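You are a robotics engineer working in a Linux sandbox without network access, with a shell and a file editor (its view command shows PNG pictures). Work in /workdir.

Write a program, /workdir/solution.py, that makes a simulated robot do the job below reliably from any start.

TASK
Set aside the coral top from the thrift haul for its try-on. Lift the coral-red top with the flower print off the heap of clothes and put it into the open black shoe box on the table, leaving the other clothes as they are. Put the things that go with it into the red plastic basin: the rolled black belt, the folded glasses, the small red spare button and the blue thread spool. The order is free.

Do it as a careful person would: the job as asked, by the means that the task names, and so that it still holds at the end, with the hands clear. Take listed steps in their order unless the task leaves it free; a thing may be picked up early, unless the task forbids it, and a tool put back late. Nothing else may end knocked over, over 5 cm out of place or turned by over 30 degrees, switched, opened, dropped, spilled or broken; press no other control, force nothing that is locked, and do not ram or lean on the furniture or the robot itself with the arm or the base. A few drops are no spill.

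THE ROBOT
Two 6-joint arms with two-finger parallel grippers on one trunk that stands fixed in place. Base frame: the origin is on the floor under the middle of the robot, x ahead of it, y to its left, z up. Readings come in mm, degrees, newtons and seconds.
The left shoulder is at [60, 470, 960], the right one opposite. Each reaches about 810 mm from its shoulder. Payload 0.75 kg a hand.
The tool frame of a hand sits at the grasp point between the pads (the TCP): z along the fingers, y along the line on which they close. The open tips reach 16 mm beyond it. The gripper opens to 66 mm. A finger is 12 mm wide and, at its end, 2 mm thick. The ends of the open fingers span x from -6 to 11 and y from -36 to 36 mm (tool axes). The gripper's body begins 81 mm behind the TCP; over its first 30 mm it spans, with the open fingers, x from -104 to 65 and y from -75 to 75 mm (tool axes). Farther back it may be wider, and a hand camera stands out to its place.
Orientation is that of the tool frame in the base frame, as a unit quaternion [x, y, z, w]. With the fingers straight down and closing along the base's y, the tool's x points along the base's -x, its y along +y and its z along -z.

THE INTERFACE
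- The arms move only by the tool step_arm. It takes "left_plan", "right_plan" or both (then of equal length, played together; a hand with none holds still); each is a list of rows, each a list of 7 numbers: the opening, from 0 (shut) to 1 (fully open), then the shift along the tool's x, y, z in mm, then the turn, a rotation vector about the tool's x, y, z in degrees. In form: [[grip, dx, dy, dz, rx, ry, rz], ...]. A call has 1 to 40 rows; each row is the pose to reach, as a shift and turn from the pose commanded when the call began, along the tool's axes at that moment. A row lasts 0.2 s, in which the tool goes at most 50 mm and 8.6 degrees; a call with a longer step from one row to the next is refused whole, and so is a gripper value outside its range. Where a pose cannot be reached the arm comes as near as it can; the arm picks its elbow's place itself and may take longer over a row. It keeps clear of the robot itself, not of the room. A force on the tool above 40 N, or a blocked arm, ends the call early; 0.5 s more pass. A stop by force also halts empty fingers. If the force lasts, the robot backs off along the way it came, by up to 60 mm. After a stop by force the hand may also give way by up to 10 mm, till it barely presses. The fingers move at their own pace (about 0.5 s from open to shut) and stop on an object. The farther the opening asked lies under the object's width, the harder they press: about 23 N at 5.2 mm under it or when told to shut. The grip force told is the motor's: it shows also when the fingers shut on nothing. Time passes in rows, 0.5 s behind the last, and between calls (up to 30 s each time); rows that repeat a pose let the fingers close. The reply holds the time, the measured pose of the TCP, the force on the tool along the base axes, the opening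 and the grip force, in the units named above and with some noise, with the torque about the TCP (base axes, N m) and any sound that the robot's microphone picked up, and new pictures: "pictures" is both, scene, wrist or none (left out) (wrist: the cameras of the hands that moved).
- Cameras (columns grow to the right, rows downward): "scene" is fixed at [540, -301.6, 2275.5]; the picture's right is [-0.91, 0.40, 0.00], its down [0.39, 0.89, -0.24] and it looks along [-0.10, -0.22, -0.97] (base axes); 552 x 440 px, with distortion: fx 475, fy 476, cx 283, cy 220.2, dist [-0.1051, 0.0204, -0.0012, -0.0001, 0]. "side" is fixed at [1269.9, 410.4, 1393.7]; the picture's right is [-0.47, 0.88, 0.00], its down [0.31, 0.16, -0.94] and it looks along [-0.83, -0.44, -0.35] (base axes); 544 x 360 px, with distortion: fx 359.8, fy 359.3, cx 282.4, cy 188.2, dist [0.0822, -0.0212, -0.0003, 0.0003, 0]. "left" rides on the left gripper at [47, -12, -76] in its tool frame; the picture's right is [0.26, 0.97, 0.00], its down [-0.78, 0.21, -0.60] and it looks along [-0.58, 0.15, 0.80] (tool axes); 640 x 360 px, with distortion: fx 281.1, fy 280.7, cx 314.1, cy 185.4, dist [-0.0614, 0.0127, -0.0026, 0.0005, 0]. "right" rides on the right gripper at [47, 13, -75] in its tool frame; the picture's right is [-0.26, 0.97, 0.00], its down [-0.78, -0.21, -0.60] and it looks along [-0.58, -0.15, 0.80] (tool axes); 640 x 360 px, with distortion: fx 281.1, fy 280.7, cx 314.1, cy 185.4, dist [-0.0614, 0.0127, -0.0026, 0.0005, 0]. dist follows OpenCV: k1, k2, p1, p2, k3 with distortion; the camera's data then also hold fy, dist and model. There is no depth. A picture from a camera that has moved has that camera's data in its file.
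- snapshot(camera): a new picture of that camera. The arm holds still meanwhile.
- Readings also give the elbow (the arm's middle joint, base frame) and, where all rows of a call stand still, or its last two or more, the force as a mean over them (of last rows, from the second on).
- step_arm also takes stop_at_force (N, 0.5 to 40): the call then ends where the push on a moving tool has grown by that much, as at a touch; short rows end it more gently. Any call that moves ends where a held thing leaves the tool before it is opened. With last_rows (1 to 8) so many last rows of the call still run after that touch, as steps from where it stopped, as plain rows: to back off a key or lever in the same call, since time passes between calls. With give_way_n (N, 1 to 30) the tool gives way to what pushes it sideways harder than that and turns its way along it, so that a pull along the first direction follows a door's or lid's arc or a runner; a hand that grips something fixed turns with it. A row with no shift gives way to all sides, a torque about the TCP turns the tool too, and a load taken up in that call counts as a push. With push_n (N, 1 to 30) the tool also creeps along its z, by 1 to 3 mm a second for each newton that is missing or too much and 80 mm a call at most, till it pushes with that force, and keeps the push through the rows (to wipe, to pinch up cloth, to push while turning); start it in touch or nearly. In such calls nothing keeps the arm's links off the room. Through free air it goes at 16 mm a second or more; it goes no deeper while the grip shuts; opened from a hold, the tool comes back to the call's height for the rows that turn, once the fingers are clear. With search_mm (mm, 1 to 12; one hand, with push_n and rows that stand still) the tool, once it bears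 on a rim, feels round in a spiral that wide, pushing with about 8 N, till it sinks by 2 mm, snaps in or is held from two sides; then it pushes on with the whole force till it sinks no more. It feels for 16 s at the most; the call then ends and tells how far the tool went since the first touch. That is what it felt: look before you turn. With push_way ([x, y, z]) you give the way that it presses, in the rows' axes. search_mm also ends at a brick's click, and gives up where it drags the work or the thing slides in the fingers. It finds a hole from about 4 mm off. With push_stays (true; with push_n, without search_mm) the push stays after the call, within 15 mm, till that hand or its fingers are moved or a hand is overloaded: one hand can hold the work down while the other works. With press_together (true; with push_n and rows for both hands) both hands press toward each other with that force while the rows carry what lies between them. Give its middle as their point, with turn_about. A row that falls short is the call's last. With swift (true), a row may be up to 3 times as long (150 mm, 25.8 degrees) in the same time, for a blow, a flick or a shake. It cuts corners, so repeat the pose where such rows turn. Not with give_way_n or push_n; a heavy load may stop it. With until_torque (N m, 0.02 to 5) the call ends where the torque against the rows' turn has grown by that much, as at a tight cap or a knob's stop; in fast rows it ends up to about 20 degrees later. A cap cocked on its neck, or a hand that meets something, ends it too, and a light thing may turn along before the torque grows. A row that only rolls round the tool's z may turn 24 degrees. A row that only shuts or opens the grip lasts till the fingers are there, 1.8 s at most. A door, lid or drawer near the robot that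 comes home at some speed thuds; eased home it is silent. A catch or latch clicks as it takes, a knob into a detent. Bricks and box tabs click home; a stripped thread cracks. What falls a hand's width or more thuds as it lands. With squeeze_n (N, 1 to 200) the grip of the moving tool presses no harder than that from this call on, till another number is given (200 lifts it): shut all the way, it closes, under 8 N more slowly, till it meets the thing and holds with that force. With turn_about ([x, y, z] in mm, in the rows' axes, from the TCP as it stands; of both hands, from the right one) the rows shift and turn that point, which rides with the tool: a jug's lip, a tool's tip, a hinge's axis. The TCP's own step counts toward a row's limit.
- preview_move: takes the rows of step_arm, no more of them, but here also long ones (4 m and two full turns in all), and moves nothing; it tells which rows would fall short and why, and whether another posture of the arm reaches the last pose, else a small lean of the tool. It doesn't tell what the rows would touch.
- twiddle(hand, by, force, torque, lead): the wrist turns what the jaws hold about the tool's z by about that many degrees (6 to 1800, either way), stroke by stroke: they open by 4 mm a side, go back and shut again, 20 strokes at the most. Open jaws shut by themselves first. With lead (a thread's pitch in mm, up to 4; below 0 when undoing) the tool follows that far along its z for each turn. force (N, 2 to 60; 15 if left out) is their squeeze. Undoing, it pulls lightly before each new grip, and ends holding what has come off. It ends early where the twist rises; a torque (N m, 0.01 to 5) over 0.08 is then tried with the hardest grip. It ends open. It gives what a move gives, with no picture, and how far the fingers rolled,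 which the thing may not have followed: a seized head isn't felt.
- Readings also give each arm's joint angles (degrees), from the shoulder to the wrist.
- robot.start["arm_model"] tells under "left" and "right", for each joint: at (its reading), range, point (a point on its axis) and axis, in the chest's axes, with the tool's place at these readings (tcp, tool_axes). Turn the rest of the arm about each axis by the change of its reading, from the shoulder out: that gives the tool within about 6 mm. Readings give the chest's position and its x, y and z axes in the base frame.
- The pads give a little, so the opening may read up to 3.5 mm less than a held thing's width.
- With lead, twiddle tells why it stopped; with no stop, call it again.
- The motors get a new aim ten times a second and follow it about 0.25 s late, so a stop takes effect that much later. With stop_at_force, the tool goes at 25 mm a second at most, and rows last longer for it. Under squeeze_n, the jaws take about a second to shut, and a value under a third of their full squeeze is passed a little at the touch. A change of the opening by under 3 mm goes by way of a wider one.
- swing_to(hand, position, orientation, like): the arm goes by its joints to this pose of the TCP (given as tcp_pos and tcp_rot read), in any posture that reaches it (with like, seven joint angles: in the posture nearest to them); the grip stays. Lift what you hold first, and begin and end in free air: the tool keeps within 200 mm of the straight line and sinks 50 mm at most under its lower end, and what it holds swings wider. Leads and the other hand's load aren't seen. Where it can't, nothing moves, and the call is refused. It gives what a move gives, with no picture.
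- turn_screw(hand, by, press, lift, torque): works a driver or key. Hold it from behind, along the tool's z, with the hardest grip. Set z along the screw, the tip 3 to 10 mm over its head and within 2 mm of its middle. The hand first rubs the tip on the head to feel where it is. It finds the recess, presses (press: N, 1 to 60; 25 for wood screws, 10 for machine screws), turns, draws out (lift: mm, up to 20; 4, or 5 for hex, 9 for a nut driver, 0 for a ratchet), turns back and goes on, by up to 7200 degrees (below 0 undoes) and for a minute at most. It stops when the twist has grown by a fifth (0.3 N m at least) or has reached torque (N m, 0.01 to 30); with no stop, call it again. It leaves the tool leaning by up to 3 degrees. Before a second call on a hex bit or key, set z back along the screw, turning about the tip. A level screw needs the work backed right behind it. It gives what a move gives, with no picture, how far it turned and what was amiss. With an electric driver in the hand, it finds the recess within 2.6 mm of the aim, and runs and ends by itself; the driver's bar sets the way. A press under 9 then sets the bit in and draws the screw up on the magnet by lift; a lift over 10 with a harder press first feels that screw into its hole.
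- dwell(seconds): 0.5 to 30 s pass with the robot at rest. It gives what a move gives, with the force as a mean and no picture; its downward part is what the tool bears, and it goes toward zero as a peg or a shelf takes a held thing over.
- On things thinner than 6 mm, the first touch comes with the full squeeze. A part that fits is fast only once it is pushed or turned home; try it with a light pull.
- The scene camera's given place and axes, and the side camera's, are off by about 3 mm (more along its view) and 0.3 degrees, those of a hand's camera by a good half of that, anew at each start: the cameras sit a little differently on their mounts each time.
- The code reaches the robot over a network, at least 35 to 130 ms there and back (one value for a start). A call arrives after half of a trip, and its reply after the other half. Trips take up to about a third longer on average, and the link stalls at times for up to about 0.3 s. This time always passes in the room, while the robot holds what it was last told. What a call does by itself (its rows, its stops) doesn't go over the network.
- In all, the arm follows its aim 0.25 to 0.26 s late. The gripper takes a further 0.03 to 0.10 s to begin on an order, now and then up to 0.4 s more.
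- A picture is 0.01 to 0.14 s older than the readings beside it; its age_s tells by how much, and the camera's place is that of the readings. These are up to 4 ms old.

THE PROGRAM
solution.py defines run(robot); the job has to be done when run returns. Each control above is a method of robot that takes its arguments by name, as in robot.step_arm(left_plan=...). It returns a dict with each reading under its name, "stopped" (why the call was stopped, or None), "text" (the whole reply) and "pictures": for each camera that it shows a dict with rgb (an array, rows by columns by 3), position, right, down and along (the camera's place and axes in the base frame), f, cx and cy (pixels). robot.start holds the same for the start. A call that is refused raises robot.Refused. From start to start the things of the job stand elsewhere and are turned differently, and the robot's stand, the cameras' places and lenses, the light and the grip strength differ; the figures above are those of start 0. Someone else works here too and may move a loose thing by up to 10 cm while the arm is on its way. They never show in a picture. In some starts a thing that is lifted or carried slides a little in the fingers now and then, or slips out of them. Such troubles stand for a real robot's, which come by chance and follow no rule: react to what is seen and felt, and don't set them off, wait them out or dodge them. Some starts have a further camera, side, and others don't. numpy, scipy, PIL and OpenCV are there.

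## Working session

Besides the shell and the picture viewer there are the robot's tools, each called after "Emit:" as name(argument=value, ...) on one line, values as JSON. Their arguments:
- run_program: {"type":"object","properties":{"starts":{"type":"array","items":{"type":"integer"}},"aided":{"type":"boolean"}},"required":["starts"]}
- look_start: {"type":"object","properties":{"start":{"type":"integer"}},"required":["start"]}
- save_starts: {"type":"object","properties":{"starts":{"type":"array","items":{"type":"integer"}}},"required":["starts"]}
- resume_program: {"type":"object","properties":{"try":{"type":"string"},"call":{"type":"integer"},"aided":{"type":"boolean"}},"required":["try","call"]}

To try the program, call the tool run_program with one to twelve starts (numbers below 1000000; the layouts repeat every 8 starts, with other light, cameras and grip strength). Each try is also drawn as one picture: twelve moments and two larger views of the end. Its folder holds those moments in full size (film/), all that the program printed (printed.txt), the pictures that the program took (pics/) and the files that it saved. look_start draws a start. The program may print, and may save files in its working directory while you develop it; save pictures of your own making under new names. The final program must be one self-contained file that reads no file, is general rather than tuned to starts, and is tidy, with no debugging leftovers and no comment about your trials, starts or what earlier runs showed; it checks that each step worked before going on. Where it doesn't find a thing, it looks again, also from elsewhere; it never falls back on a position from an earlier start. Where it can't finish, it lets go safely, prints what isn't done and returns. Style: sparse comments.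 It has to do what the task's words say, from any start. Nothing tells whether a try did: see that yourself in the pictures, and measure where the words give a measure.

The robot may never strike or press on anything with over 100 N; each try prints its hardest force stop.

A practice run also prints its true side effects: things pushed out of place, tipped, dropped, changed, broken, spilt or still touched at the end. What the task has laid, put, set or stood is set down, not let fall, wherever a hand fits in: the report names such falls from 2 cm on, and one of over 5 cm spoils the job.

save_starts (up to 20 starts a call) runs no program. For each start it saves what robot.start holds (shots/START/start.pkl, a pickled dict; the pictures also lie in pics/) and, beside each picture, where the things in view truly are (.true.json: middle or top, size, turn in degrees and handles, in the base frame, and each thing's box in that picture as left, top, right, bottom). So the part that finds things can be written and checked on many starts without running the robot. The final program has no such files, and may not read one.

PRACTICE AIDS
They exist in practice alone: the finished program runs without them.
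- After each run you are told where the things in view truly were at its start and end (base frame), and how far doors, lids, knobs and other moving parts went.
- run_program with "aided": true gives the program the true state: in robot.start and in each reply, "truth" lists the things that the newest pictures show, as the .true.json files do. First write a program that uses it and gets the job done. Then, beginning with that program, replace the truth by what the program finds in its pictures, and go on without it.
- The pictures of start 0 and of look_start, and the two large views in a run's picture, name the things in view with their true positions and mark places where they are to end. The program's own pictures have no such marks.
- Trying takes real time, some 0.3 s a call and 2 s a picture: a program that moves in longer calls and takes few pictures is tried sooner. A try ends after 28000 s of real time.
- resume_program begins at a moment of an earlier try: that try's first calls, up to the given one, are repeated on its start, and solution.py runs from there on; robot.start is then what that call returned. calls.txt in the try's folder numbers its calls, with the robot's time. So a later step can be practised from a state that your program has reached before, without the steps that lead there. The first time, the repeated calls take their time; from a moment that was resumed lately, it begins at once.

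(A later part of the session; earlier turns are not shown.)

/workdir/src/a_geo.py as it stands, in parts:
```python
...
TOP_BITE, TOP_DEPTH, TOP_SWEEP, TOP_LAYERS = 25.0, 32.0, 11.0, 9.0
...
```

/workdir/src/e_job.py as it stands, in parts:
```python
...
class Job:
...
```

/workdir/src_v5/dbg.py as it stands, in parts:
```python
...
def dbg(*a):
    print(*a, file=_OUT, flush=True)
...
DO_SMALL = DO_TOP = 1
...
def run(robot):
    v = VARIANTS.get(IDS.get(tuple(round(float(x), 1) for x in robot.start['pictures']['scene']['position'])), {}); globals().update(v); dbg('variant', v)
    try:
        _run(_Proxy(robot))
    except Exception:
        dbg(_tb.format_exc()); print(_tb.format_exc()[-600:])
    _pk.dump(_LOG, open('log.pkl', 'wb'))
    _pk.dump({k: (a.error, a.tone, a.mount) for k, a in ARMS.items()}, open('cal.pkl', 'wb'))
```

```bash
cd /workdir && cat > src/var.py <<'EOF'
_fb, _fx, _cb = Job.fill_basin, Job.fill_box, Job.check_box
Job.fill_basin = lambda self: DO_SMALL and _fb(self)
Job.fill_box = lambda self: DO_TOP and _fx(self)
ONCE = 0
def _cb2(self, name):
    _cb(self, name)
    if ONCE and not self.boxed: raise ZeroDivisionError
Job.check_box = _cb2
def V(off, s=11, **k): return dict(DO_SMALL=0, ONCE=1, TOP_BITE=33 - off, TOP_SWEEP=s, **k)
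VARIANTS = {1: V(3), 9: V(9), 17: V(15), 20: V(21), 22: V(12), 10: V(9), 18: V(15), 14: V(4, 0), 21: V(9), 23: V(17), 24: V(3)}
EOF
sed -i 's/    except Exception:\n        dbg(_tb/XX/' src/dbg.py && python3 - <<'EOF'
s=open('/workdir/src/dbg.py').read()
s=s.replace("    except Exception:\n        dbg(_tb","    except ZeroDivisionError:\n        print('not boxed in one round')\n    except Exception:\n        dbg(_tb")
open('/workdir/src/dbg.py','w').write(s)
EOF
./build.sh a_geo.py b_see.py c_arm.py d_plan.py e_job.py dbg.py var.py
```

```text
built
```

Emit:
run_program(starts=[1,9,17,20,22,10,18,14,21,23,24,32], aided=true)

```text
start 1: the program ran to its end; ended at 95 s after 34 calls; force stops 0; side effects: none; picture: runs/020_start1/film.png
truly, at the start (base frame, mm): rolled belt middle [451.0, 739.0, 779.0], turned 119.0 degrees; red plastic basin middle [630.0, 480.0, 798.0], turned -90.0 degrees; folded glasses middle [400.0, 560.0, 781.0], turned 0.0 degrees; button middle [433.0, 640.0, 762.0], turned 0.0 degrees; thread spool middle [685.0, 719.0, 781.0], turned -166.0 degrees; coral print fleece top middle [494.0, -132.0, 850.0], its own corners (two of the hem, then the upper outer ends) [[592.0, 3.0, 842.0], [608.0, -8.0, 830.0], [591.0, -66.0, 851.0], [577.0, -58.0, 853.0]], the middle of its top edge [580.0, -212.0, 816.0], 33% lying open; shoe box middle [441.0, 332.0, 820.0], turned -91.0 degrees; white sleeveless blouse middle [466.0, -179.0, 778.0], its own corners (two of the hem, then the upper outer ends) [[645.0, 10.0, 761.0], [286.0, -31.0, 719.0], [313.0, -44.0, 784.0], [596.0, -19.0, 771.0]], the middle of its top edge [453.0, -56.0, 789.0], 56% lying open; navy vest top middle [456.0, -160.0, 772.0], its own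 corners (two of the hem, then the upper outer ends) [[274.0, -237.0, 684.0], [593.0, -330.0, 709.0], [557.0, -329.0, 762.0], [283.0, -231.0, 746.0]], the middle of its top edge [422.0, -262.0, 770.0], 58% lying open; taupe knitted tank middle [514.0, -127.0, 804.0], its own corners (two of the hem, then the upper outer ends) [[403.0, -258.0, 780.0], [411.0, -269.0, 794.0], [460.0, -238.0, 804.0], [448.0, -227.0, 807.0]], the middle of its top edge [590.0, -209.0, 823.0], 34% lying open; denim shorts middle [484.0, -105.0, 822.0], its own corners (two of the hem, then the upper outer ends) [[339.0, -230.0, 790.0], [334.0, -226.0, 791.0], [432.0, 26.0, 805.0], [434.0, 26.0, 799.0]], the middle of its top edge [596.0, 20.0, 801.0], 51% lying open; yellow halter top middle [386.0, -74.0, 792.0], its own corners [[279.0, -43.0, 631.0], [275.0, -84.0, 631.0], [537.0, -214.0, 821.0], [557.0, 29.0, 844.0]], 99% lying open
truly, at the end (base frame, mm): rolled belt middle [451.0, 739.0, 779.0], turned 119.0 degrees; red plastic basin middle [630.0, 480.0, 798.0], turned -90.0 degrees; folded glasses middle [400.0, 560.0, 781.0], turned 0.0 degrees; button middle [433.0, 640.0, 762.0], turned 0.0 degrees; thread spool middle [685.0, 719.0, 781.0], turned -166.0 degrees; coral print fleece top middle [449.0, 357.0, 802.0], its own corners (two of the hem, then the upper outer ends) [[516.0, 483.0, 789.0], [453.0, 466.0, 767.0], [449.0, 449.0, 775.0], [416.0, 402.0, 793.0]], the middle of its top edge [457.0, 334.0, 769.0], 23% lying open; shoe box middle [442.0, 334.0, 820.0], turned -91.0 degrees; white sleeveless blouse middle [467.0, -180.0, 778.0], its own corners (two of the hem, then the upper outer ends) [[645.0, 10.0, 761.0], [286.0, -32.0, 719.0], [312.0, -46.0, 785.0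], [596.0, -19.0, 771.0]], the middle of its top edge [455.0, -57.0, 789.0], 56% lying open; navy vest top middle [456.0, -160.0, 772.0], its own corners (two of the hem, then the upper outer ends) [[274.0, -236.0, 683.0], [593.0, -329.0, 708.0], [557.0, -330.0, 762.0], [283.0, -231.0, 746.0]], the middle of its top edge [422.0, -262.0, 769.0], 58% lying open; taupe knitted tank middle [517.0, -129.0, 805.0], its own corners (two of the hem, then the upper outer ends) [[405.0, -260.0, 780.0], [414.0, -271.0, 793.0], [463.0, -240.0, 805.0], [451.0, -230.0, 808.0]], the middle of its top edge [591.0, -211.0, 826.0], 36% lying open; denim shorts middle [485.0, -107.0, 824.0], its own corners (two of the hem, then the upper outer ends) [[341.0, -231.0, 789.0], [337.0, -228.0, 791.0], [432.0, 23.0, 807.0], [433.0, 23.0, 802.0]], the middle of its top edge [595.0, 19.0, 802.0], 50% lying open; yellow halter top middle [383.0, -73.0, 793.0], its own corners [[280.0, -41.0, 632.0], [275.0, -85.0, 633.0], [542.0, -194.0, 826.0], [544.0, 32.0, 848.0]], 93% lying open
Not done: the button into the basin, the belt into the basin, the spool into the basin, the glasses into the basin.

start 9: the program ran to its end; ended at 98 s after 34 calls; force stops 0; side effects: none; picture: runs/020_start9/film.png
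truly, at the start (base frame, mm): rolled belt middle [451.0, 739.0, 779.0], turned 119.0 degrees; red plastic basin middle [630.0, 480.0, 798.0], turned -90.0 degrees; folded glasses middle [400.0, 560.0, 781.0], turned 0.0 degrees; button middle [433.0, 640.0, 762.0], turned 0.0 degrees; thread spool middle [685.0, 719.0, 781.0], turned -166.0 degrees; coral print fleece top middle [494.0, -132.0, 850.0], its own corners (two of the hem, then the upper outer ends) [[592.0, 3.0, 842.0], [608.0, -8.0, 830.0], [591.0, -66.0, 851.0], [577.0, -58.0, 853.0]], the middle of its top edge [580.0, -212.0, 816.0], 33% lying open; shoe box middle [441.0, 332.0, 820.0], turned -91.0 degrees; white sleeveless blouse middle [466.0, -179.0, 778.0], its own corners (two of the hem, then the upper outer ends) [[645.0, 10.0, 761.0], [286.0, -31.0, 719.0], [313.0, -44.0, 784.0], [596.0, -19.0, 771.0]], the middle of its top edge [453.0, -56.0, 789.0], 56% lying open; navy vest top middle [456.0, -160.0, 772.0], its own corners (two of the hem, then the upper outer ends) [[274.0, -237.0, 684.0], [593.0, -330.0, 709.0], [557.0, -329.0, 762.0], [283.0, -231.0, 746.0]], the middle of its top edge [422.0, -262.0, 770.0], 58% lying open; taupe knitted tank middle [514.0, -127.0, 804.0], its own corners (two of the hem, then the upper outer ends) [[403.0, -258.0, 780.0], [411.0, -269.0, 794.0], [460.0, -238.0, 804.0], [448.0, -227.0, 807.0]], the middle of its top edge [590.0, -209.0, 823.0], 34% lying open; denim shorts middle [484.0, -105.0, 822.0], its own corners (two of the hem, then the upper outer ends) [[339.0, -230.0, 790.0], [334.0, -226.0, 791.0], [432.0, 26.0, 805.0], [434.0, 26.0, 799.0]], the middle of its top edge [596.0, 20.0, 801.0], 51% lying open; yellow halter top middle [386.0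, -74.0, 792.0], its own corners [[279.0, -43.0, 631.0], [275.0, -84.0, 631.0], [537.0, -214.0, 821.0], [557.0, 29.0, 844.0]], 99% lying open
truly, at the end (base frame, mm): rolled belt middle [451.0, 739.0, 779.0], turned 119.0 degrees; red plastic basin middle [630.0, 480.0, 798.0], turned -90.0 degrees; folded glasses middle [400.0, 560.0, 781.0], turned 0.0 degrees; button middle [433.0, 640.0, 762.0], turned 0.0 degrees; thread spool middle [685.0, 719.0, 781.0], turned -166.0 degrees; coral print fleece top middle [439.0, 368.0, 803.0], its own corners (two of the hem, then the upper outer ends) [[535.0, 471.0, 795.0], [437.0, 469.0, 766.0], [432.0, 462.0, 789.0], [397.0, 425.0, 813.0]], the middle of its top edge [443.0, 347.0, 769.0], 24% lying open; shoe box middle [442.0, 335.0, 820.0], turned -91.0 degrees; white sleeveless blouse middle [466.0, -180.0, 778.0], its own corners (two of the hem, then the upper outer ends) [[645.0, 10.0, 761.0], [286.0, -32.0, 719.0], [312.0, -45.0, 784.0], [596.0, -19.0, 771.0]], the middle of its top edge [454.0, -56.0, 790.0], 56% lying open; navy vest top middle [456.0, -160.0, 772.0], its own corners (two of the hem, then the upper outer ends) [[274.0, -236.0, 683.0], [593.0, -329.0, 708.0], [557.0, -329.0, 762.0], [283.0, -230.0, 746.0]], the middle of its top edge [422.0, -262.0, 770.0], 58% lying open; taupe knitted tank middle [516.0, -128.0, 806.0], its own corners (two of the hem, then the upper outer ends) [[404.0, -259.0, 780.0], [412.0, -270.0, 794.0], [461.0, -239.0, 805.0], [450.0, -229.0, 808.0]], the middle of its top edge [589.0, -211.0, 826.0], 33% lying open; denim shorts middle [484.0, -106.0, 824.0], its own corners (two of the hem, then the upper outer ends) [[340.0, -230.0, 789.0], [335.0, -226.0, 791.0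], [432.0, 24.0, 807.0], [433.0, 24.0, 801.0]], the middle of its top edge [595.0, 19.0, 802.0], 51% lying open; yellow halter top middle [384.0, -74.0, 793.0], its own corners [[280.0, -42.0, 631.0], [275.0, -85.0, 632.0], [538.0, -209.0, 823.0], [548.0, 32.0, 850.0]], 96% lying open
Not done: the button into the basin, the belt into the basin, the spool into the basin, the glasses into the basin.

start 17: the program ran to its end; ended at 85 s after 26 calls; force stops 0; side effects: none; picture: runs/020_start17/film.png
truly, at the start (base frame, mm): rolled belt middle [451.0, 739.0, 779.0], turned 119.0 degrees; red plastic basin middle [630.0, 480.0, 798.0], turned -90.0 degrees; folded glasses middle [400.0, 560.0, 781.0], turned 0.0 degrees; button middle [433.0, 640.0, 762.0], turned 0.0 degrees; thread spool middle [685.0, 719.0, 781.0], turned -166.0 degrees; coral print fleece top middle [494.0, -132.0, 850.0], its own corners (two of the hem, then the upper outer ends) [[592.0, 3.0, 842.0], [608.0, -8.0, 830.0], [591.0, -66.0, 851.0], [577.0, -58.0, 853.0]], the middle of its top edge [580.0, -212.0, 816.0], 33% lying open; shoe box middle [441.0, 332.0, 820.0], turned -91.0 degrees; white sleeveless blouse middle [466.0, -179.0, 778.0], its own corners (two of the hem, then the upper outer ends) [[645.0, 10.0, 761.0], [286.0, -31.0, 719.0], [313.0, -44.0, 784.0], [596.0, -19.0, 771.0]], the middle of its top edge [453.0, -56.0, 789.0], 56% lying open; navy vest top middle [456.0, -160.0, 772.0], its own corners (two of the hem, then the upper outer ends) [[274.0, -237.0, 684.0], [593.0, -330.0, 709.0], [557.0, -329.0, 762.0], [283.0, -231.0, 746.0]], the middle of its top edge [422.0, -262.0, 770.0], 58% lying open; taupe knitted tank middle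 [514.0, -127.0, 804.0], its own corners (two of the hem, then the upper outer ends) [[403.0, -258.0, 780.0], [411.0, -269.0, 794.0], [460.0, -238.0, 804.0], [448.0, -227.0, 807.0]], the middle of its top edge [590.0, -209.0, 823.0], 34% lying open; denim shorts middle [484.0, -105.0, 822.0], its own corners (two of the hem, then the upper outer ends) [[339.0, -230.0, 790.0], [334.0, -226.0, 791.0], [432.0, 26.0, 805.0], [434.0, 26.0, 799.0]], the middle of its top edge [596.0, 20.0, 801.0], 51% lying open; yellow halter top middle [386.0, -74.0, 792.0], its own corners [[279.0, -43.0, 631.0], [275.0, -84.0, 631.0], [537.0, -214.0, 821.0], [557.0, 29.0, 844.0]], 99% lying open
truly, at the end (base frame, mm): rolled belt middle [451.0, 739.0, 779.0], turned 119.0 degrees; red plastic basin middle [630.0, 480.0, 798.0], turned -90.0 degrees; folded glasses middle [400.0, 560.0, 781.0], turned 0.0 degrees; button middle [433.0, 640.0, 762.0], turned 0.0 degrees; thread spool middle [685.0, 719.0, 781.0], turned -166.0 degrees; coral print fleece top middle [493.0, -137.0, 846.0], its own corners (two of the hem, then the upper outer ends) [[576.0, 2.0, 850.0], [600.0, -6.0, 834.0], [590.0, -66.0, 850.0], [580.0, -59.0, 852.0]], the middle of its top edge [584.0, -212.0, 812.0], 33% lying open; shoe box middle [441.0, 334.0, 821.0], turned -91.0 degrees; white sleeveless blouse middle [468.0, -180.0, 778.0], its own corners (two of the hem, then the upper outer ends) [[645.0, 11.0, 761.0], [284.0, -31.0, 720.0], [318.0, -49.0, 787.0], [597.0, -19.0, 770.0]], the middle of its top edge [458.0, -58.0, 788.0], 56% lying open; navy vest top middle [456.0, -160.0, 771.0], its own corners (two of the hem, then the upper outer ends) [[275.0, -236.0, 683.0], [593.0, -329.0, 708.0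], [557.0, -330.0, 762.0], [283.0, -230.0, 745.0]], the middle of its top edge [422.0, -262.0, 770.0], 58% lying open; taupe knitted tank middle [520.0, -130.0, 804.0], its own corners (two of the hem, then the upper outer ends) [[411.0, -262.0, 780.0], [419.0, -273.0, 793.0], [468.0, -242.0, 804.0], [457.0, -231.0, 806.0]], the middle of its top edge [598.0, -210.0, 823.0], 33% lying open; denim shorts middle [489.0, -108.0, 822.0], its own corners (two of the hem, then the upper outer ends) [[346.0, -233.0, 788.0], [341.0, -230.0, 790.0], [432.0, 21.0, 808.0], [433.0, 21.0, 802.0]], the middle of its top edge [595.0, 20.0, 800.0], 49% lying open; yellow halter top middle [390.0, -79.0, 794.0], its own corners [[279.0, -44.0, 637.0], [276.0, -91.0, 638.0], [544.0, -216.0, 820.0], [556.0, 28.0, 844.0]], 95% lying open
top: it is not in the fingers
not boxed in one round

start 20: the program ran to its end; ended at 87 s after 26 calls; force stops 0; side effects: none; picture: runs/020_start20/film.png
truly, at the start (base frame, mm): rolled belt middle [443.0, 727.0, 779.0], turned 94.0 degrees; red plastic basin middle [630.0, 480.0, 798.0], turned -90.0 degrees; folded glasses middle [400.0, 560.0, 781.0], turned 0.0 degrees; button middle [535.0, 629.0, 762.0], turned 142.0 degrees; thread spool middle [641.0, 704.0, 781.0], turned 20.0 degrees; coral print fleece top middle [494.0, -132.0, 850.0], its own corners (two of the hem, then the upper outer ends) [[592.0, 3.0, 842.0], [608.0, -8.0, 830.0], [591.0, -66.0, 851.0], [577.0, -58.0, 853.0]], the middle of its top edge [580.0, -212.0, 816.0], 33% lying open; shoe box middle [441.0, 332.0, 820.0], turned -91.0 degrees; white sleeveless blouse middle [466.0, -179.0, 778.0], its own corners (two of the hem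, then the upper outer ends) [[645.0, 10.0, 761.0], [286.0, -31.0, 719.0], [313.0, -44.0, 784.0], [596.0, -19.0, 771.0]], the middle of its top edge [453.0, -56.0, 789.0], 56% lying open; navy vest top middle [456.0, -160.0, 772.0], its own corners (two of the hem, then the upper outer ends) [[274.0, -237.0, 684.0], [593.0, -330.0, 709.0], [557.0, -329.0, 762.0], [283.0, -231.0, 746.0]], the middle of its top edge [422.0, -262.0, 770.0], 58% lying open; taupe knitted tank middle [514.0, -127.0, 804.0], its own corners (two of the hem, then the upper outer ends) [[403.0, -258.0, 780.0], [411.0, -269.0, 794.0], [460.0, -238.0, 804.0], [448.0, -227.0, 807.0]], the middle of its top edge [590.0, -209.0, 823.0], 34% lying open; denim shorts middle [484.0, -105.0, 822.0], its own corners (two of the hem, then the upper outer ends) [[339.0, -230.0, 790.0], [334.0, -226.0, 791.0], [432.0, 26.0, 805.0], [434.0, 26.0, 799.0]], the middle of its top edge [596.0, 20.0, 801.0], 51% lying open; yellow halter top middle [386.0, -74.0, 792.0], its own corners [[279.0, -43.0, 631.0], [275.0, -84.0, 631.0], [537.0, -214.0, 821.0], [557.0, 29.0, 844.0]], 99% lying open
truly, at the end (base frame, mm): rolled belt middle [443.0, 727.0, 779.0], turned 94.0 degrees; red plastic basin middle [630.0, 480.0, 798.0], turned -90.0 degrees; folded glasses middle [400.0, 560.0, 781.0], turned 0.0 degrees; button middle [535.0, 629.0, 762.0], turned 142.0 degrees; thread spool middle [641.0, 704.0, 781.0], turned 20.0 degrees; coral print fleece top middle [491.0, -136.0, 847.0], its own corners (two of the hem, then the upper outer ends) [[576.0, 5.0, 850.0], [597.0, -4.0, 837.0], [590.0, -65.0, 851.0], [579.0, -58.0, 852.0]], the middle of its top edge [583.0, -212.0, 812.0], 33% lying open; shoe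 box middle [441.0, 333.0, 821.0], turned -91.0 degrees; white sleeveless blouse middle [468.0, -180.0, 778.0], its own corners (two of the hem, then the upper outer ends) [[645.0, 11.0, 761.0], [285.0, -31.0, 720.0], [318.0, -46.0, 787.0], [597.0, -19.0, 770.0]], the middle of its top edge [457.0, -58.0, 789.0], 56% lying open; navy vest top middle [456.0, -160.0, 771.0], its own corners (two of the hem, then the upper outer ends) [[274.0, -236.0, 683.0], [593.0, -329.0, 708.0], [557.0, -329.0, 762.0], [283.0, -230.0, 746.0]], the middle of its top edge [422.0, -262.0, 770.0], 58% lying open; taupe knitted tank middle [519.0, -129.0, 804.0], its own corners (two of the hem, then the upper outer ends) [[409.0, -260.0, 780.0], [417.0, -271.0, 794.0], [467.0, -240.0, 804.0], [455.0, -230.0, 807.0]], the middle of its top edge [597.0, -210.0, 823.0], 34% lying open; denim shorts middle [488.0, -108.0, 822.0], its own corners (two of the hem, then the upper outer ends) [[344.0, -231.0, 789.0], [340.0, -228.0, 791.0], [432.0, 21.0, 808.0], [433.0, 21.0, 802.0]], the middle of its top edge [595.0, 20.0, 800.0], 50% lying open; yellow halter top middle [389.0, -78.0, 794.0], its own corners [[279.0, -44.0, 638.0], [276.0, -86.0, 638.0], [543.0, -216.0, 820.0], [556.0, 28.0, 844.0]], 96% lying open
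top: it is not in the fingers
not boxed in one round

start 22: the program ran to its end; ended at 84 s after 26 calls; force stops 0; side effects: none; picture: runs/020_start22/film.png
truly, at the start (base frame, mm): rolled belt middle [498.0, 774.0, 779.0], turned -178.0 degrees; red plastic basin middle [630.0, 480.0, 798.0], turned -90.0 degrees; folded glasses middle [392.0, 561.0, 781.0], turned -2.0 degrees; button middle [584.0, 600.0, 762.0], turned 169.0 degrees; thread spool middle [594.0, 744.0, 781.0], turned 68.0 degrees; coral print fleece top middle [494.0, -132.0, 850.0], its own corners (two of the hem, then the upper outer ends) [[592.0, 3.0, 842.0], [608.0, -8.0, 830.0], [591.0, -66.0, 851.0], [577.0, -58.0, 853.0]], the middle of its top edge [580.0, -212.0, 816.0], 33% lying open; shoe box middle [441.0, 332.0, 820.0], turned -91.0 degrees; white sleeveless blouse middle [466.0, -179.0, 778.0], its own corners (two of the hem, then the upper outer ends) [[645.0, 10.0, 761.0], [286.0, -31.0, 719.0], [313.0, -44.0, 784.0], [596.0, -19.0, 771.0]], the middle of its top edge [453.0, -56.0, 789.0], 56% lying open; navy vest top middle [456.0, -160.0, 772.0], its own corners (two of the hem, then the upper outer ends) [[274.0, -237.0, 684.0], [593.0, -330.0, 709.0], [557.0, -329.0, 762.0], [283.0, -231.0, 746.0]], the middle of its top edge [422.0, -262.0, 770.0], 58% lying open; taupe knitted tank middle [514.0, -127.0, 804.0], its own corners (two of the hem, then the upper outer ends) [[403.0, -258.0, 780.0], [411.0, -269.0, 794.0], [460.0, -238.0, 804.0], [448.0, -227.0, 807.0]], the middle of its top edge [590.0, -209.0, 823.0], 34% lying open; denim shorts middle [484.0, -105.0, 822.0], its own corners (two of the hem, then the upper outer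 ends) [[339.0, -230.0, 790.0], [334.0, -226.0, 791.0], [432.0, 26.0, 805.0], [434.0, 26.0, 799.0]], the middle of its top edge [596.0, 20.0, 801.0], 51% lying open; yellow halter top middle [386.0, -74.0, 792.0], its own corners [[279.0, -43.0, 631.0], [275.0, -84.0, 631.0], [537.0, -214.0, 821.0], [557.0, 29.0, 844.0]], 99% lying open
truly, at the end (base frame, mm): rolled belt middle [498.0, 774.0, 779.0], turned -178.0 degrees; red plastic basin middle [630.0, 480.0, 798.0], turned -90.0 degrees; folded glasses middle [392.0, 561.0, 781.0], turned -2.0 degrees; button middle [584.0, 600.0, 762.0], turned 169.0 degrees; thread spool middle [594.0, 744.0, 781.0], turned 68.0 degrees; coral print fleece top middle [493.0, -136.0, 847.0], its own corners (two of the hem, then the upper outer ends) [[578.0, 2.0, 849.0], [602.0, -5.0, 834.0], [591.0, -66.0, 850.0], [580.0, -58.0, 852.0]], the middle of its top edge [585.0, -212.0, 812.0], 33% lying open; shoe box middle [441.0, 333.0, 820.0], turned -91.0 degrees; white sleeveless blouse middle [468.0, -180.0, 778.0], its own corners (two of the hem, then the upper outer ends) [[645.0, 11.0, 761.0], [284.0, -30.0, 721.0], [318.0, -48.0, 787.0], [597.0, -19.0, 770.0]], the middle of its top edge [459.0, -58.0, 789.0], 56% lying open; navy vest top middle [456.0, -160.0, 772.0], its own corners (two of the hem, then the upper outer ends) [[274.0, -236.0, 683.0], [593.0, -330.0, 708.0], [557.0, -329.0, 762.0], [283.0, -230.0, 745.0]], the middle of its top edge [422.0, -262.0, 770.0], 58% lying open; taupe knitted tank middle [520.0, -129.0, 804.0], its own corners (two of the hem, then the upper outer ends) [[411.0, -261.0, 781.0], [419.0, -272.0, 794.0], [468.0, -240.0, 803.0], [457.0, -230.0, 806.0]], the middle of its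 top edge [598.0, -210.0, 823.0], 33% lying open; denim shorts middle [489.0, -108.0, 822.0], its own corners (two of the hem, then the upper outer ends) [[346.0, -232.0, 789.0], [341.0, -228.0, 790.0], [433.0, 21.0, 808.0], [434.0, 21.0, 802.0]], the middle of its top edge [596.0, 20.0, 799.0], 50% lying open; yellow halter top middle [390.0, -78.0, 794.0], its own corners [[279.0, -44.0, 637.0], [276.0, -88.0, 638.0], [544.0, -216.0, 820.0], [556.0, 28.0, 844.0]], 97% lying open
top: it is not in the fingers
not boxed in one round

start 10: the program ran to its end; ended at 88 s after 34 calls; force stops 0; side effects: none; picture: runs/020_start10/film.png
truly, at the start (base frame, mm): rolled belt middle [403.0, 705.0, 779.0], turned -155.0 degrees; red plastic basin middle [580.0, 430.0, 798.0], turned -90.0 degrees; folded glasses middle [350.0, 510.0, 781.0], turned 0.0 degrees; button middle [543.0, 608.0, 762.0], turned -79.0 degrees; thread spool middle [592.0, 606.0, 781.0], turned -99.0 degrees; coral print fleece top middle [444.0, -182.0, 850.0], its own corners (two of the hem, then the upper outer ends) [[542.0, -47.0, 842.0], [558.0, -58.0, 830.0], [541.0, -116.0, 851.0], [527.0, -108.0, 853.0]], the middle of its top edge [530.0, -262.0, 816.0], 33% lying open; shoe box middle [391.0, 282.0, 820.0], turned -91.0 degrees; white sleeveless blouse middle [416.0, -229.0, 778.0], its own corners (two of the hem, then the upper outer ends) [[595.0, -40.0, 761.0], [236.0, -81.0, 719.0], [263.0, -94.0, 784.0], [546.0, -69.0, 771.0]], the middle of its top edge [403.0, -106.0, 789.0], 56% lying open; navy vest top middle [406.0, -210.0, 772.0], its own corners (two of the hem, then the upper outer ends) [[224.0, -287.0, 684.0], [543.0, -380.0, 709.0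], [507.0, -379.0, 762.0], [233.0, -281.0, 746.0]], the middle of its top edge [372.0, -312.0, 770.0], 58% lying open; taupe knitted tank middle [464.0, -177.0, 804.0], its own corners (two of the hem, then the upper outer ends) [[353.0, -308.0, 780.0], [361.0, -319.0, 794.0], [410.0, -288.0, 804.0], [398.0, -277.0, 807.0]], the middle of its top edge [540.0, -259.0, 823.0], 34% lying open; denim shorts middle [434.0, -155.0, 822.0], its own corners (two of the hem, then the upper outer ends) [[289.0, -280.0, 790.0], [284.0, -276.0, 791.0], [382.0, -24.0, 805.0], [384.0, -24.0, 799.0]], the middle of its top edge [546.0, -30.0, 801.0], 51% lying open; yellow halter top middle [336.0, -124.0, 792.0], its own corners [[229.0, -93.0, 631.0], [225.0, -134.0, 631.0], [487.0, -264.0, 821.0], [507.0, -21.0, 844.0]], 99% lying open
truly, at the end (base frame, mm): rolled belt middle [403.0, 705.0, 779.0], turned -155.0 degrees; red plastic basin middle [580.0, 430.0, 798.0], turned -90.0 degrees; folded glasses middle [350.0, 510.0, 781.0], turned 0.0 degrees; button middle [543.0, 608.0, 762.0], turned -79.0 degrees; thread spool middle [592.0, 606.0, 781.0], turned -99.0 degrees; coral print fleece top middle [399.0, 305.0, 803.0], its own corners (two of the hem, then the upper outer ends) [[456.0, 431.0, 768.0], [424.0, 401.0, 767.0], [319.0, 345.0, 804.0], [302.0, 311.0, 796.0]], the middle of its top edge [425.0, 305.0, 768.0], 22% lying open; shoe box middle [392.0, 283.0, 820.0], turned -91.0 degrees; white sleeveless blouse middle [416.0, -230.0, 778.0], its own corners (two of the hem, then the upper outer ends) [[595.0, -40.0, 761.0], [236.0, -82.0, 719.0], [263.0, -95.0, 785.0], [546.0, -69.0, 771.0]], the middle of its top edge [404.0, -106.0, 789.0], 56% lying open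; navy vest top middle [406.0, -210.0, 772.0], its own corners (two of the hem, then the upper outer ends) [[224.0, -286.0, 683.0], [543.0, -379.0, 708.0], [507.0, -379.0, 762.0], [233.0, -281.0, 746.0]], the middle of its top edge [372.0, -312.0, 770.0], 58% lying open; taupe knitted tank middle [465.0, -178.0, 806.0], its own corners (two of the hem, then the upper outer ends) [[353.0, -309.0, 780.0], [362.0, -320.0, 794.0], [411.0, -289.0, 805.0], [399.0, -279.0, 809.0]], the middle of its top edge [539.0, -261.0, 826.0], 33% lying open; denim shorts middle [434.0, -156.0, 824.0], its own corners (two of the hem, then the upper outer ends) [[289.0, -279.0, 790.0], [284.0, -276.0, 791.0], [382.0, -26.0, 807.0], [383.0, -26.0, 801.0]], the middle of its top edge [545.0, -31.0, 802.0], 51% lying open; yellow halter top middle [335.0, -125.0, 794.0], its own corners [[230.0, -92.0, 632.0], [225.0, -136.0, 633.0], [488.0, -262.0, 824.0], [504.0, -22.0, 846.0]], 97% lying open
Not done: the button into the basin, the belt into the basin, the spool into the basin, the glasses into the basin.

start 18: the program ran to its end; ended at 75 s after 29 calls; force stops 1, the hardest at 40 N; side effects: none; picture: runs/020_start18/film.png
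truly, at the start (base frame, mm): rolled belt middle [403.0, 705.0, 779.0], turned -155.0 degrees; red plastic basin middle [580.0, 430.0, 798.0], turned -90.0 degrees; folded glasses middle [350.0, 510.0, 781.0], turned 0.0 degrees; button middle [543.0, 608.0, 762.0], turned -79.0 degrees; thread spool middle [592.0, 606.0, 781.0], turned -99.0 degrees; coral print fleece top middle [444.0, -182.0, 850.0], its own corners (two of the hem, then the upper outer ends) [[542.0, -47.0, 842.0], [558.0, -58.0, 830.0], [541.0, -116.0, 851.0], [527.0, -108.0, 853.0]], the middle of its top edge [530.0, -262.0, 816.0], 33% lying open; shoe box middle [391.0, 282.0, 820.0], turned -91.0 degrees; white sleeveless blouse middle [416.0, -229.0, 778.0], its own corners (two of the hem, then the upper outer ends) [[595.0, -40.0, 761.0], [236.0, -81.0, 719.0], [263.0, -94.0, 784.0], [546.0, -69.0, 771.0]], the middle of its top edge [403.0, -106.0, 789.0], 56% lying open; navy vest top middle [406.0, -210.0, 772.0], its own corners (two of the hem, then the upper outer ends) [[224.0, -287.0, 684.0], [543.0, -380.0, 709.0], [507.0, -379.0, 762.0], [233.0, -281.0, 746.0]], the middle of its top edge [372.0, -312.0, 770.0], 58% lying open; taupe knitted tank middle [464.0, -177.0, 804.0], its own corners (two of the hem, then the upper outer ends) [[353.0, -308.0, 780.0], [361.0, -319.0, 794.0], [410.0, -288.0, 804.0], [398.0, -277.0, 807.0]], the middle of its top edge [540.0, -259.0, 823.0], 34% lying open; denim shorts middle [434.0, -155.0, 822.0], its own corners (two of the hem, then the upper outer ends) [[289.0, -280.0, 790.0], [284.0, -276.0, 791.0], [382.0, -24.0, 805.0], [384.0, -24.0, 799.0]], the middle of its top edge [546.0, -30.0, 801.0], 51% lying open; yellow halter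 top middle [336.0, -124.0, 792.0], its own corners [[229.0, -93.0, 631.0], [225.0, -134.0, 631.0], [487.0, -264.0, 821.0], [507.0, -21.0, 844.0]], 99% lying open
truly, at the end (base frame, mm): rolled belt middle [403.0, 705.0, 779.0], turned -155.0 degrees; red plastic basin middle [580.0, 430.0, 798.0], turned -90.0 degrees; folded glasses middle [350.0, 510.0, 781.0], turned 0.0 degrees; button middle [543.0, 608.0, 762.0], turned -79.0 degrees; thread spool middle [592.0, 606.0, 781.0], turned -99.0 degrees; coral print fleece top middle [444.0, -186.0, 847.0], its own corners (two of the hem, then the upper outer ends) [[527.0, -47.0, 850.0], [551.0, -55.0, 834.0], [541.0, -115.0, 850.0], [530.0, -108.0, 852.0]], the middle of its top edge [535.0, -261.0, 812.0], 33% lying open; shoe box middle [391.0, 285.0, 821.0], turned -91.0 degrees; white sleeveless blouse middle [418.0, -230.0, 778.0], its own corners (two of the hem, then the upper outer ends) [[595.0, -39.0, 761.0], [234.0, -80.0, 720.0], [269.0, -96.0, 787.0], [548.0, -69.0, 770.0]], the middle of its top edge [409.0, -108.0, 789.0], 56% lying open; navy vest top middle [406.0, -210.0, 772.0], its own corners (two of the hem, then the upper outer ends) [[224.0, -286.0, 683.0], [543.0, -379.0, 708.0], [507.0, -379.0, 762.0], [233.0, -280.0, 746.0]], the middle of its top edge [372.0, -312.0, 770.0], 58% lying open; taupe knitted tank middle [471.0, -179.0, 804.0], its own corners (two of the hem, then the upper outer ends) [[361.0, -310.0, 781.0], [369.0, -321.0, 794.0], [419.0, -290.0, 803.0], [407.0, -280.0, 806.0]], the middle of its top edge [549.0, -259.0, 823.0], 33% lying open; denim shorts middle [439.0, -157.0, 822.0], its own corners (two of the hem, then the upper outer ends) [[296.0, -281.0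, 789.0], [291.0, -278.0, 790.0], [383.0, -29.0, 808.0], [384.0, -29.0, 802.0]], the middle of its top edge [546.0, -30.0, 799.0], 50% lying open; yellow halter top middle [340.0, -128.0, 794.0], its own corners [[229.0, -94.0, 638.0], [226.0, -136.0, 638.0], [495.0, -265.0, 820.0], [507.0, -22.0, 844.0]], 97% lying open
top: it is not in the fingers
not boxed in one round

start 14: the program ran to its end; ended at 97 s after 34 calls; force stops 0; side effects: none; picture: runs/020_start14/film.png
truly, at the start (base frame, mm): rolled belt middle [498.0, 774.0, 779.0], turned -178.0 degrees; red plastic basin middle [630.0, 480.0, 798.0], turned -90.0 degrees; folded glasses middle [392.0, 561.0, 781.0], turned -2.0 degrees; button middle [584.0, 600.0, 762.0], turned 169.0 degrees; thread spool middle [594.0, 744.0, 781.0], turned 68.0 degrees; coral print fleece top middle [494.0, -132.0, 850.0], its own corners (two of the hem, then the upper outer ends) [[592.0, 3.0, 842.0], [608.0, -8.0, 830.0], [591.0, -66.0, 851.0], [577.0, -58.0, 853.0]], the middle of its top edge [580.0, -212.0, 816.0], 33% lying open; shoe box middle [441.0, 332.0, 820.0], turned -91.0 degrees; white sleeveless blouse middle [466.0, -179.0, 778.0], its own corners (two of the hem, then the upper outer ends) [[645.0, 10.0, 761.0], [286.0, -31.0, 719.0], [313.0, -44.0, 784.0], [596.0, -19.0, 771.0]], the middle of its top edge [453.0, -56.0, 789.0], 56% lying open; navy vest top middle [456.0, -160.0, 772.0], its own corners (two of the hem, then the upper outer ends) [[274.0, -237.0, 684.0], [593.0, -330.0, 709.0], [557.0, -329.0, 762.0], [283.0, -231.0, 746.0]], the middle of its top edge [422.0, -262.0, 770.0], 58% lying open; taupe knitted tank middle [514.0, -127.0, 804.0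], its own corners (two of the hem, then the upper outer ends) [[403.0, -258.0, 780.0], [411.0, -269.0, 794.0], [460.0, -238.0, 804.0], [448.0, -227.0, 807.0]], the middle of its top edge [590.0, -209.0, 823.0], 34% lying open; denim shorts middle [484.0, -105.0, 822.0], its own corners (two of the hem, then the upper outer ends) [[339.0, -230.0, 790.0], [334.0, -226.0, 791.0], [432.0, 26.0, 805.0], [434.0, 26.0, 799.0]], the middle of its top edge [596.0, 20.0, 801.0], 51% lying open; yellow halter top middle [386.0, -74.0, 792.0], its own corners [[279.0, -43.0, 631.0], [275.0, -84.0, 631.0], [537.0, -214.0, 821.0], [557.0, 29.0, 844.0]], 99% lying open
truly, at the end (base frame, mm): rolled belt middle [498.0, 774.0, 779.0], turned -178.0 degrees; red plastic basin middle [630.0, 480.0, 798.0], turned -90.0 degrees; folded glasses middle [392.0, 561.0, 781.0], turned -2.0 degrees; button middle [584.0, 600.0, 762.0], turned 169.0 degrees; thread spool middle [594.0, 744.0, 781.0], turned 68.0 degrees; coral print fleece top middle [444.0, 354.0, 800.0], its own corners (two of the hem, then the upper outer ends) [[535.0, 459.0, 813.0], [455.0, 458.0, 767.0], [443.0, 443.0, 787.0], [419.0, 372.0, 777.0]], the middle of its top edge [457.0, 333.0, 769.0], 23% lying open; shoe box middle [442.0, 333.0, 821.0], turned -91.0 degrees; white sleeveless blouse middle [466.0, -180.0, 778.0], its own corners (two of the hem, then the upper outer ends) [[645.0, 10.0, 761.0], [286.0, -32.0, 719.0], [313.0, -45.0, 784.0], [596.0, -19.0, 771.0]], the middle of its top edge [453.0, -56.0, 789.0], 56% lying open; navy vest top middle [456.0, -160.0, 772.0], its own corners (two of the hem, then the upper outer ends) [[274.0, -236.0, 684.0], [593.0, -329.0, 708.0], [557.0, -330.0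, 762.0], [283.0, -231.0, 746.0]], the middle of its top edge [422.0, -262.0, 770.0], 58% lying open; taupe knitted tank middle [515.0, -128.0, 806.0], its own corners (two of the hem, then the upper outer ends) [[403.0, -259.0, 780.0], [412.0, -271.0, 794.0], [461.0, -239.0, 805.0], [449.0, -229.0, 808.0]], the middle of its top edge [588.0, -211.0, 826.0], 33% lying open; denim shorts middle [484.0, -107.0, 824.0], its own corners (two of the hem, then the upper outer ends) [[339.0, -231.0, 790.0], [334.0, -227.0, 791.0], [432.0, 25.0, 807.0], [433.0, 24.0, 801.0]], the middle of its top edge [595.0, 19.0, 802.0], 51% lying open; yellow halter top middle [385.0, -76.0, 793.0], its own corners [[280.0, -42.0, 631.0], [275.0, -85.0, 632.0], [537.0, -214.0, 824.0], [554.0, 27.0, 846.0]], 97% lying open
Not done: the button into the basin, the belt into the basin, the spool into the basin, the glasses into the basin.

start 21: the program ran to its end; ended at 91 s after 34 calls; force stops 0; side effects: none; picture: runs/020_start21/film.png
truly, at the start (base frame, mm): rolled belt middle [670.0, -415.0, 779.0], turned -133.0 degrees; red plastic basin middle [573.0, -743.0, 798.0], turned -135.0 degrees; folded glasses middle [463.0, -460.0, 781.0], turned -148.0 degrees; button middle [523.0, -615.0, 762.0], turned -93.0 degrees; thread spool middle [640.0, -568.0, 781.0], turned 60.0 degrees; coral print fleece top middle [44.0, -1079.0, 850.0], its own corners (two of the hem, then the upper outer ends) [[209.0, -1053.0, 842.0], [213.0, -1072.0, 830.0], [159.0, -1101.0, 851.0], [155.0, -1085.0, 853.0]], the middle of its top edge [48.0, -1196.0, 816.0], 33% lying open; shoe box middle [335.0, -714.0, 820.0], turned -136.0 degrees
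truly, at the end (base frame, mm): rolled belt middle [670.0, -415.0, 779.0], turned -133.0 degrees; red plastic basin middle [573.0, -743.0, 798.0], turned -135.0 degrees; folded glasses middle [463.0, -460.0, 781.0], turned -148.0 degrees; button middle [523.0, -615.0, 762.0], turned -93.0 degrees; thread spool middle [640.0, -568.0, 781.0], turned 60.0 degrees; coral print fleece top middle [322.0, -718.0, 795.0], its own corners (two of the hem, then the upper outer ends) [[464.0, -660.0, 779.0], [453.0, -684.0, 767.0], [408.0, -688.0, 772.0], [399.0, -682.0, 780.0]], the middle of its top edge [274.0, -752.0, 770.0], 24% lying open; shoe box middle [336.0, -713.0, 820.0], turned -136.0 degrees
Not done: the button into the basin, the belt into the basin, the spool into the basin, the glasses into the basin.

start 23: the program ran to its end; ended at 97 s after 31 calls; force stops 0; side effects: none; picture: runs/020_start23/film.png
truly, at the start (base frame, mm): rolled belt middle [582.0, -432.0, 779.0], turned -24.0 degrees; red plastic basin middle [573.0, -743.0, 798.0], turned -135.0 degrees; folded glasses middle [460.0, -530.0, 781.0], turned 136.0 degrees; button middle [655.0, -637.0, 762.0], turned 33.0 degrees; thread spool middle [664.0, -520.0, 781.0], turned 166.0 degrees; coral print fleece top middle [44.0, -1079.0, 850.0], its own corners (two of the hem, then the upper outer ends) [[209.0, -1053.0, 842.0], [213.0, -1072.0, 830.0], [159.0, -1101.0, 851.0], [155.0, -1085.0, 853.0]], the middle of its top edge [48.0, -1196.0, 816.0], 33% lying open; shoe box middle [334.0, -714.0, 820.0], turned -136.0 degrees
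truly, at the end (base frame, mm): rolled belt middle [582.0, -432.0, 779.0], turned -24.0 degrees; red plastic basin middle [573.0, -743.0, 798.0], turned -135.0 degrees; folded glasses middle [460.0, -530.0, 781.0], turned 136.0 degrees; button middle [655.0, -637.0, 762.0], turned 33.0 degrees; thread spool middle [664.0, -520.0, 781.0], turned 166.0 degrees; coral print fleece top middle [48.0, -1089.0, 843.0], its own corners (two of the hem, then the upper outer ends) [[191.0, -1034.0, 859.0], [216.0, -1069.0, 837.0], [171.0, -1107.0, 848.0], [169.0, -1093.0, 850.0]], the middle of its top edge [72.0, -1213.0, 811.0], 33% lying open; shoe box middle [335.0, -711.0, 821.0], turned -137.0 degrees
top: it is not in the fingers
not boxed in one round

start 24: the program ran to its end; ended at 93 s after 34 calls; force stops 0; side effects: none; picture: runs/020_start24/film.png
truly, at the start (base frame, mm): rolled belt middle [618.0, -369.0, 779.0], turned -38.0 degrees; red plastic basin middle [573.0, -743.0, 798.0], turned -135.0 degrees; folded glasses middle [542.0, -523.0, 781.0], turned -128.0 degrees; button middle [659.0, -653.0, 762.0], turned 99.0 degrees; thread spool middle [674.0, -583.0, 781.0], turned -72.0 degrees; coral print fleece top middle [44.0, -1079.0, 850.0], its own corners (two of the hem, then the upper outer ends) [[209.0, -1053.0, 842.0], [213.0, -1072.0, 830.0], [159.0, -1101.0, 851.0], [155.0, -1085.0, 853.0]], the middle of its top edge [48.0, -1196.0, 816.0], 33% lying open; shoe box middle [334.0, -714.0, 820.0], turned -136.0 degrees
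truly, at the end (base frame, mm): rolled belt middle [618.0, -369.0, 779.0], turned -38.0 degrees; red plastic basin middle [573.0, -743.0, 798.0], turned -135.0 degrees; folded glasses middle [542.0, -523.0, 781.0], turned -128.0 degrees; button middle [659.0, -653.0, 762.0], turned 99.0 degrees; thread spool middle [674.0, -583.0, 781.0], turned -72.0 degrees; coral print fleece top middle [327.0, -727.0, 796.0], its own corners (two of the hem, then the upper outer ends) [[469.0, -671.0, 767.0], [428.0, -710.0, 768.0], [374.0, -703.0, 768.0], [367.0, -688.0, 768.0]], the middle of its top edge [272.0, -772.0, 770.0], 27% lying open; shoe box middle [336.0, -713.0, 820.0], turned -136.0 degrees
Not done: the button into the basin, the belt into the basin, the spool into the basin, the glasses into the basin.

start 32: the program ran to its end; ended at 742 s after 378 calls; force stops 0; side effects: none; picture: runs/020_start32/film.png
truly, at the start (base frame, mm): rolled belt middle [618.0, -369.0, 779.0], turned -38.0 degrees; red plastic basin middle [573.0, -743.0, 798.0], turned -135.0 degrees; folded glasses middle [542.0, -523.0, 781.0], turned -128.0 degrees; button middle [659.0, -653.0, 762.0], turned 99.0 degrees; thread spool middle [674.0, -583.0, 781.0], turned -72.0 degrees; coral print fleece top middle [44.0, -1079.0, 850.0], its own corners (two of the hem, then the upper outer ends) [[209.0, -1053.0, 842.0], [213.0, -1072.0, 830.0], [159.0, -1101.0, 851.0], [155.0, -1085.0, 853.0]], the middle of its top edge [48.0, -1196.0, 816.0], 33% lying open; shoe box middle [334.0, -714.0, 820.0], turned -136.0 degrees
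truly, at the end (base frame, mm): rolled belt middle [550.0, -746.0, 783.0], turned 110.0 degrees; red plastic basin middle [572.0, -742.0, 798.0], turned -135.0 degrees; folded glasses middle [561.0, -754.0, 821.0], turned 142.0 degrees; button middle [694.0, -746.0, 762.0], turned 100.0 degrees; thread spool middle [608.0, -716.0, 785.0], turned -35.0 degrees; coral print fleece top middle [336.0, -738.0, 799.0], its own corners (two of the hem, then the upper outer ends) [[456.0, -716.0, 769.0], [428.0, -692.0, 767.0], [388.0, -696.0, 771.0], [387.0, -690.0, 773.0]], the middle of its top edge [264.0, -775.0, 770.0], 22% lying open; shoe box middle [335.0, -713.0, 821.0], turned -136.0 degrees
button: stopped in row 1 (right hand): the held thing left the tool; the commanded pose is now the measured one
button: it has moved
button: it is nowhere to be seen
button: it is nowhere to be seen
button: it is nowhere to be seen
button: it is nowhere to be seen
button: it is nowhere to be seen
button: it is nowhere to be seen
button: it is nowhere to be seen
Not done: the button into the basin.
```

```bash
cd /workdir; for s in 1 9 17 20 22 10 18 14 21 23 24 32; do echo "== $s $(grep -m1 variant runs/020_start$s/out.txt | cut -c1-100)"; grep -A2 '^plunged' runs/020_start$s/out.txt | cut -c1-150; grep -E '^(edge shift|boxed)' runs/020_start$s/out.txt; done
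```

```text
== 1 variant {'DO_SMALL': 0, 'ONCE': 1, 'TOP_BITE': 30, 'TOP_SWEEP': 11}
plunged 3.3161709199083576 20.680720241926224
  #20 n3 t70 p=416,-134,844 miss= lag=-1,-5,15 F=-1,-1,12 g=42.0/3 SLOW 135 
  #21 n1 t72 p=414,-135,842 miss= lag=-4,-6,12 F=6,-13,11 g=12.1/25 SLOW 202 
edge shift 0.7015629531558112
boxed [[2009, 0], [2431, 0]]
== 9 variant {'DO_SMALL': 0, 'ONCE': 1, 'TOP_BITE': 24, 'TOP_SWEEP': 11}
plunged 2.8372356187838013 21.401573893570685
  #20 n3 t71 p=412,-135,844 miss= lag=-2,-5,15 F=-18,25,9 g=44.1/1 SLOW 178 
  #21 n1 t73 p=410,-137,840 miss= lag=-4,-6,11 F=11,-20,10 g=14.5/23 SLOW 201 
edge shift -0.06880049793703336
boxed [[1945, 0], [2667, 0]]
== 17 variant {'DO_SMALL': 0, 'ONCE': 1, 'TOP_BITE': 18, 'TOP_SWEEP': 11}
plunged 0.5203090955337537 16.314347426213544
  #20 n3 t70 p=407,-134,840 miss= lag=1,-5,20 F=-18,24,12 g=43.4/0 SLOW 103 
  #21 n1 t72 p=411,-132,837 miss= lag=5,-3,17 F=-12,19,10 g=0.0/25 SLOW 204 
edge shift 0.05017336612086609
boxed [[0, 0], [0, 0]]
== 20 variant {'DO_SMALL': 0, 'ONCE': 1, 'TOP_BITE': 12, 'TOP_SWEEP': 11}
plunged 1.78915974833065 11.31535020110698
  #20 n3 t72 p=405,-128,844 miss= lag=2,-4,19 F=-15,21,10 g=43.7/0 SLOW 89 
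  #21 n1 t73 p=409,-126,842 miss= lag=5,-3,16 F=-2,3,9 g=1.1/0 SLOW 105 
edge shift 0.16951410411986245
boxed [[0, 0], [0, 0]]
== 22 variant {'DO_SMALL': 0, 'ONCE': 1, 'TOP_BITE': 21, 'TOP_SWEEP': 11}
plunged 2.6497173955914626 17.06292382486049
  #20 n3 t68 p=416,-125,845 miss= lag=1,-3,15 F=-15,20,10 g=44.0/0 SLOW 201 
  #21 n1 t70 p=420,-123,842 miss= lag=5,-2,13 F=-9,12,9 g=1.6/0 SLOW 219 
edge shift 4.480469872818862
boxed [[0, 0], [0, 0]]
== 10 variant {'DO_SMALL': 0, 'ONCE': 1, 'TOP_BITE': 24, 'TOP_SWEEP': 11}
plunged 3.6462801196057972 17.164322188263213
  #20 n3 t62 p=369,-168,850 miss= lag=2,-3,14 F=-3,5,12 g=42.2/2 SLOW 148 
  #21 n1 t64 p=366,-169,847 miss= lag=-1,-4,11 F=4,-9,10 g=14.1/30 SLOW 130 
edge shift 1.4104012205538972
boxed [[1786, 0], [2193, 0]]
== 18 variant {'DO_SMALL': 0, 'ONCE': 1, 'TOP_BITE': 18, 'TOP_SWEEP': 11}
plunged 0.653119521946953 17.588884923339037
  #20 n3 t55 p=360,-176,844 miss= lag=3,-3,15 F=7,-11,12 g=43.7/0 SLOW 164 
  #21 n1 t57 p=365,-174,845 miss= lag=9,-1,16 F=-3,6,2 g=2.0/0 SLOW 234 STOP stopped in row 1 (left hand): the held thing left the tool; the commanded
edge shift 1.8366021834726993
boxed [[0, 0], [0, 0]]
== 14 variant {'DO_SMALL': 0, 'ONCE': 1, 'TOP_BITE': 29, 'TOP_SWEEP': 0}
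plunged 3.3000296173060937 18.59485965013755
  #20 n3 t71 p=418,-125,848 miss= lag=6,-2,19 F=2,-0,12 g=65.9/0 SLOW 66 
  #21 n1 t73 p=412,-128,843 miss= lag=0,-5,13 F=6,-11,11 g=12.7/28 SLOW 195 
edge shift 4.00728743339063
boxed [[2018, 0], [2747, 0]]
== 21 variant {'DO_SMALL': 0, 'ONCE': 1, 'TOP_BITE': 24, 'TOP_SWEEP': 11}
plunged 1.1946474920438277 11.20719391818102
  #20 n3 t64 p=-5,-1017,841 miss= lag=0,-0,8 F=0,21,15 g=47.4/0 SLOW 91 
  #21 n1 t66 p=-8,-1017,838 miss= lag=-2,0,5 F=-1,12,15 g=14.1/22 SLOW 174 
edge shift -2.7069383442360078
boxed [[1924, 0], [2746, 0]]
== 23 variant {'DO_SMALL': 0, 'ONCE': 1, 'TOP_BITE': 16, 'TOP_SWEEP': 11}
plunged 0.5730058015388355 8.887580028965658
  #20 n3 t70 p=-4,-1027,838 miss= lag=3,0,7 F=2,20,13 g=42.2/1 SLOW 109 
  #21 n1 t76 p=-10,-1026,833 miss= lag=-4,2,2 F=-1,12,11 g=7.7/13 SLOW 300 
--
plunged 0.68668976558794 5.248976396980311
  #25 n3 t82 p=-12,-1020,827 miss= lag=-1,3,-1 F=1,21,7 g=44.0/0 SLOW 36 
  #26 n1 t83 p=-9,-1021,824 miss= lag=2,2,-4 F=-1,-0,6 g=1.8/0 SLOW 57 
edge shift -0.3856753677221718
boxed [[0, 357], [0, 907]]
== 24 variant {'DO_SMALL': 0, 'ONCE': 1, 'TOP_BITE': 30, 'TOP_SWEEP': 11}
plunged 1.6219818935268273 12.96962564762066
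  #20 n3 t65 p=-7,-1025,842 miss= lag=-1,1,11 F=2,25,15 g=43.5/3 SLOW 127 
  #21 n1 t67 p=-10,-1024,839 miss= lag=-4,1,8 F=-3,-0,16 g=13.4/33 SLOW 222 
edge shift -2.667781424321781
boxed [[1971, 0], [2701, 0]]
== 32 variant {}
plunged 2.0442950349427003 11.824706834487756
  #364 n3 t715 p=-6,-1015,841 miss= lag=-3,0,7 F=1,18,14 g=42.2/3 SLOW 50 
  #365 n1 t717 p=-8,-1014,838 miss= lag=-5,1,5 F=-2,11,14 g=14.4/22 SLOW 50 
edge shift 0.1537626821216982
boxed [[1938, 0], [2407, 0]]
```

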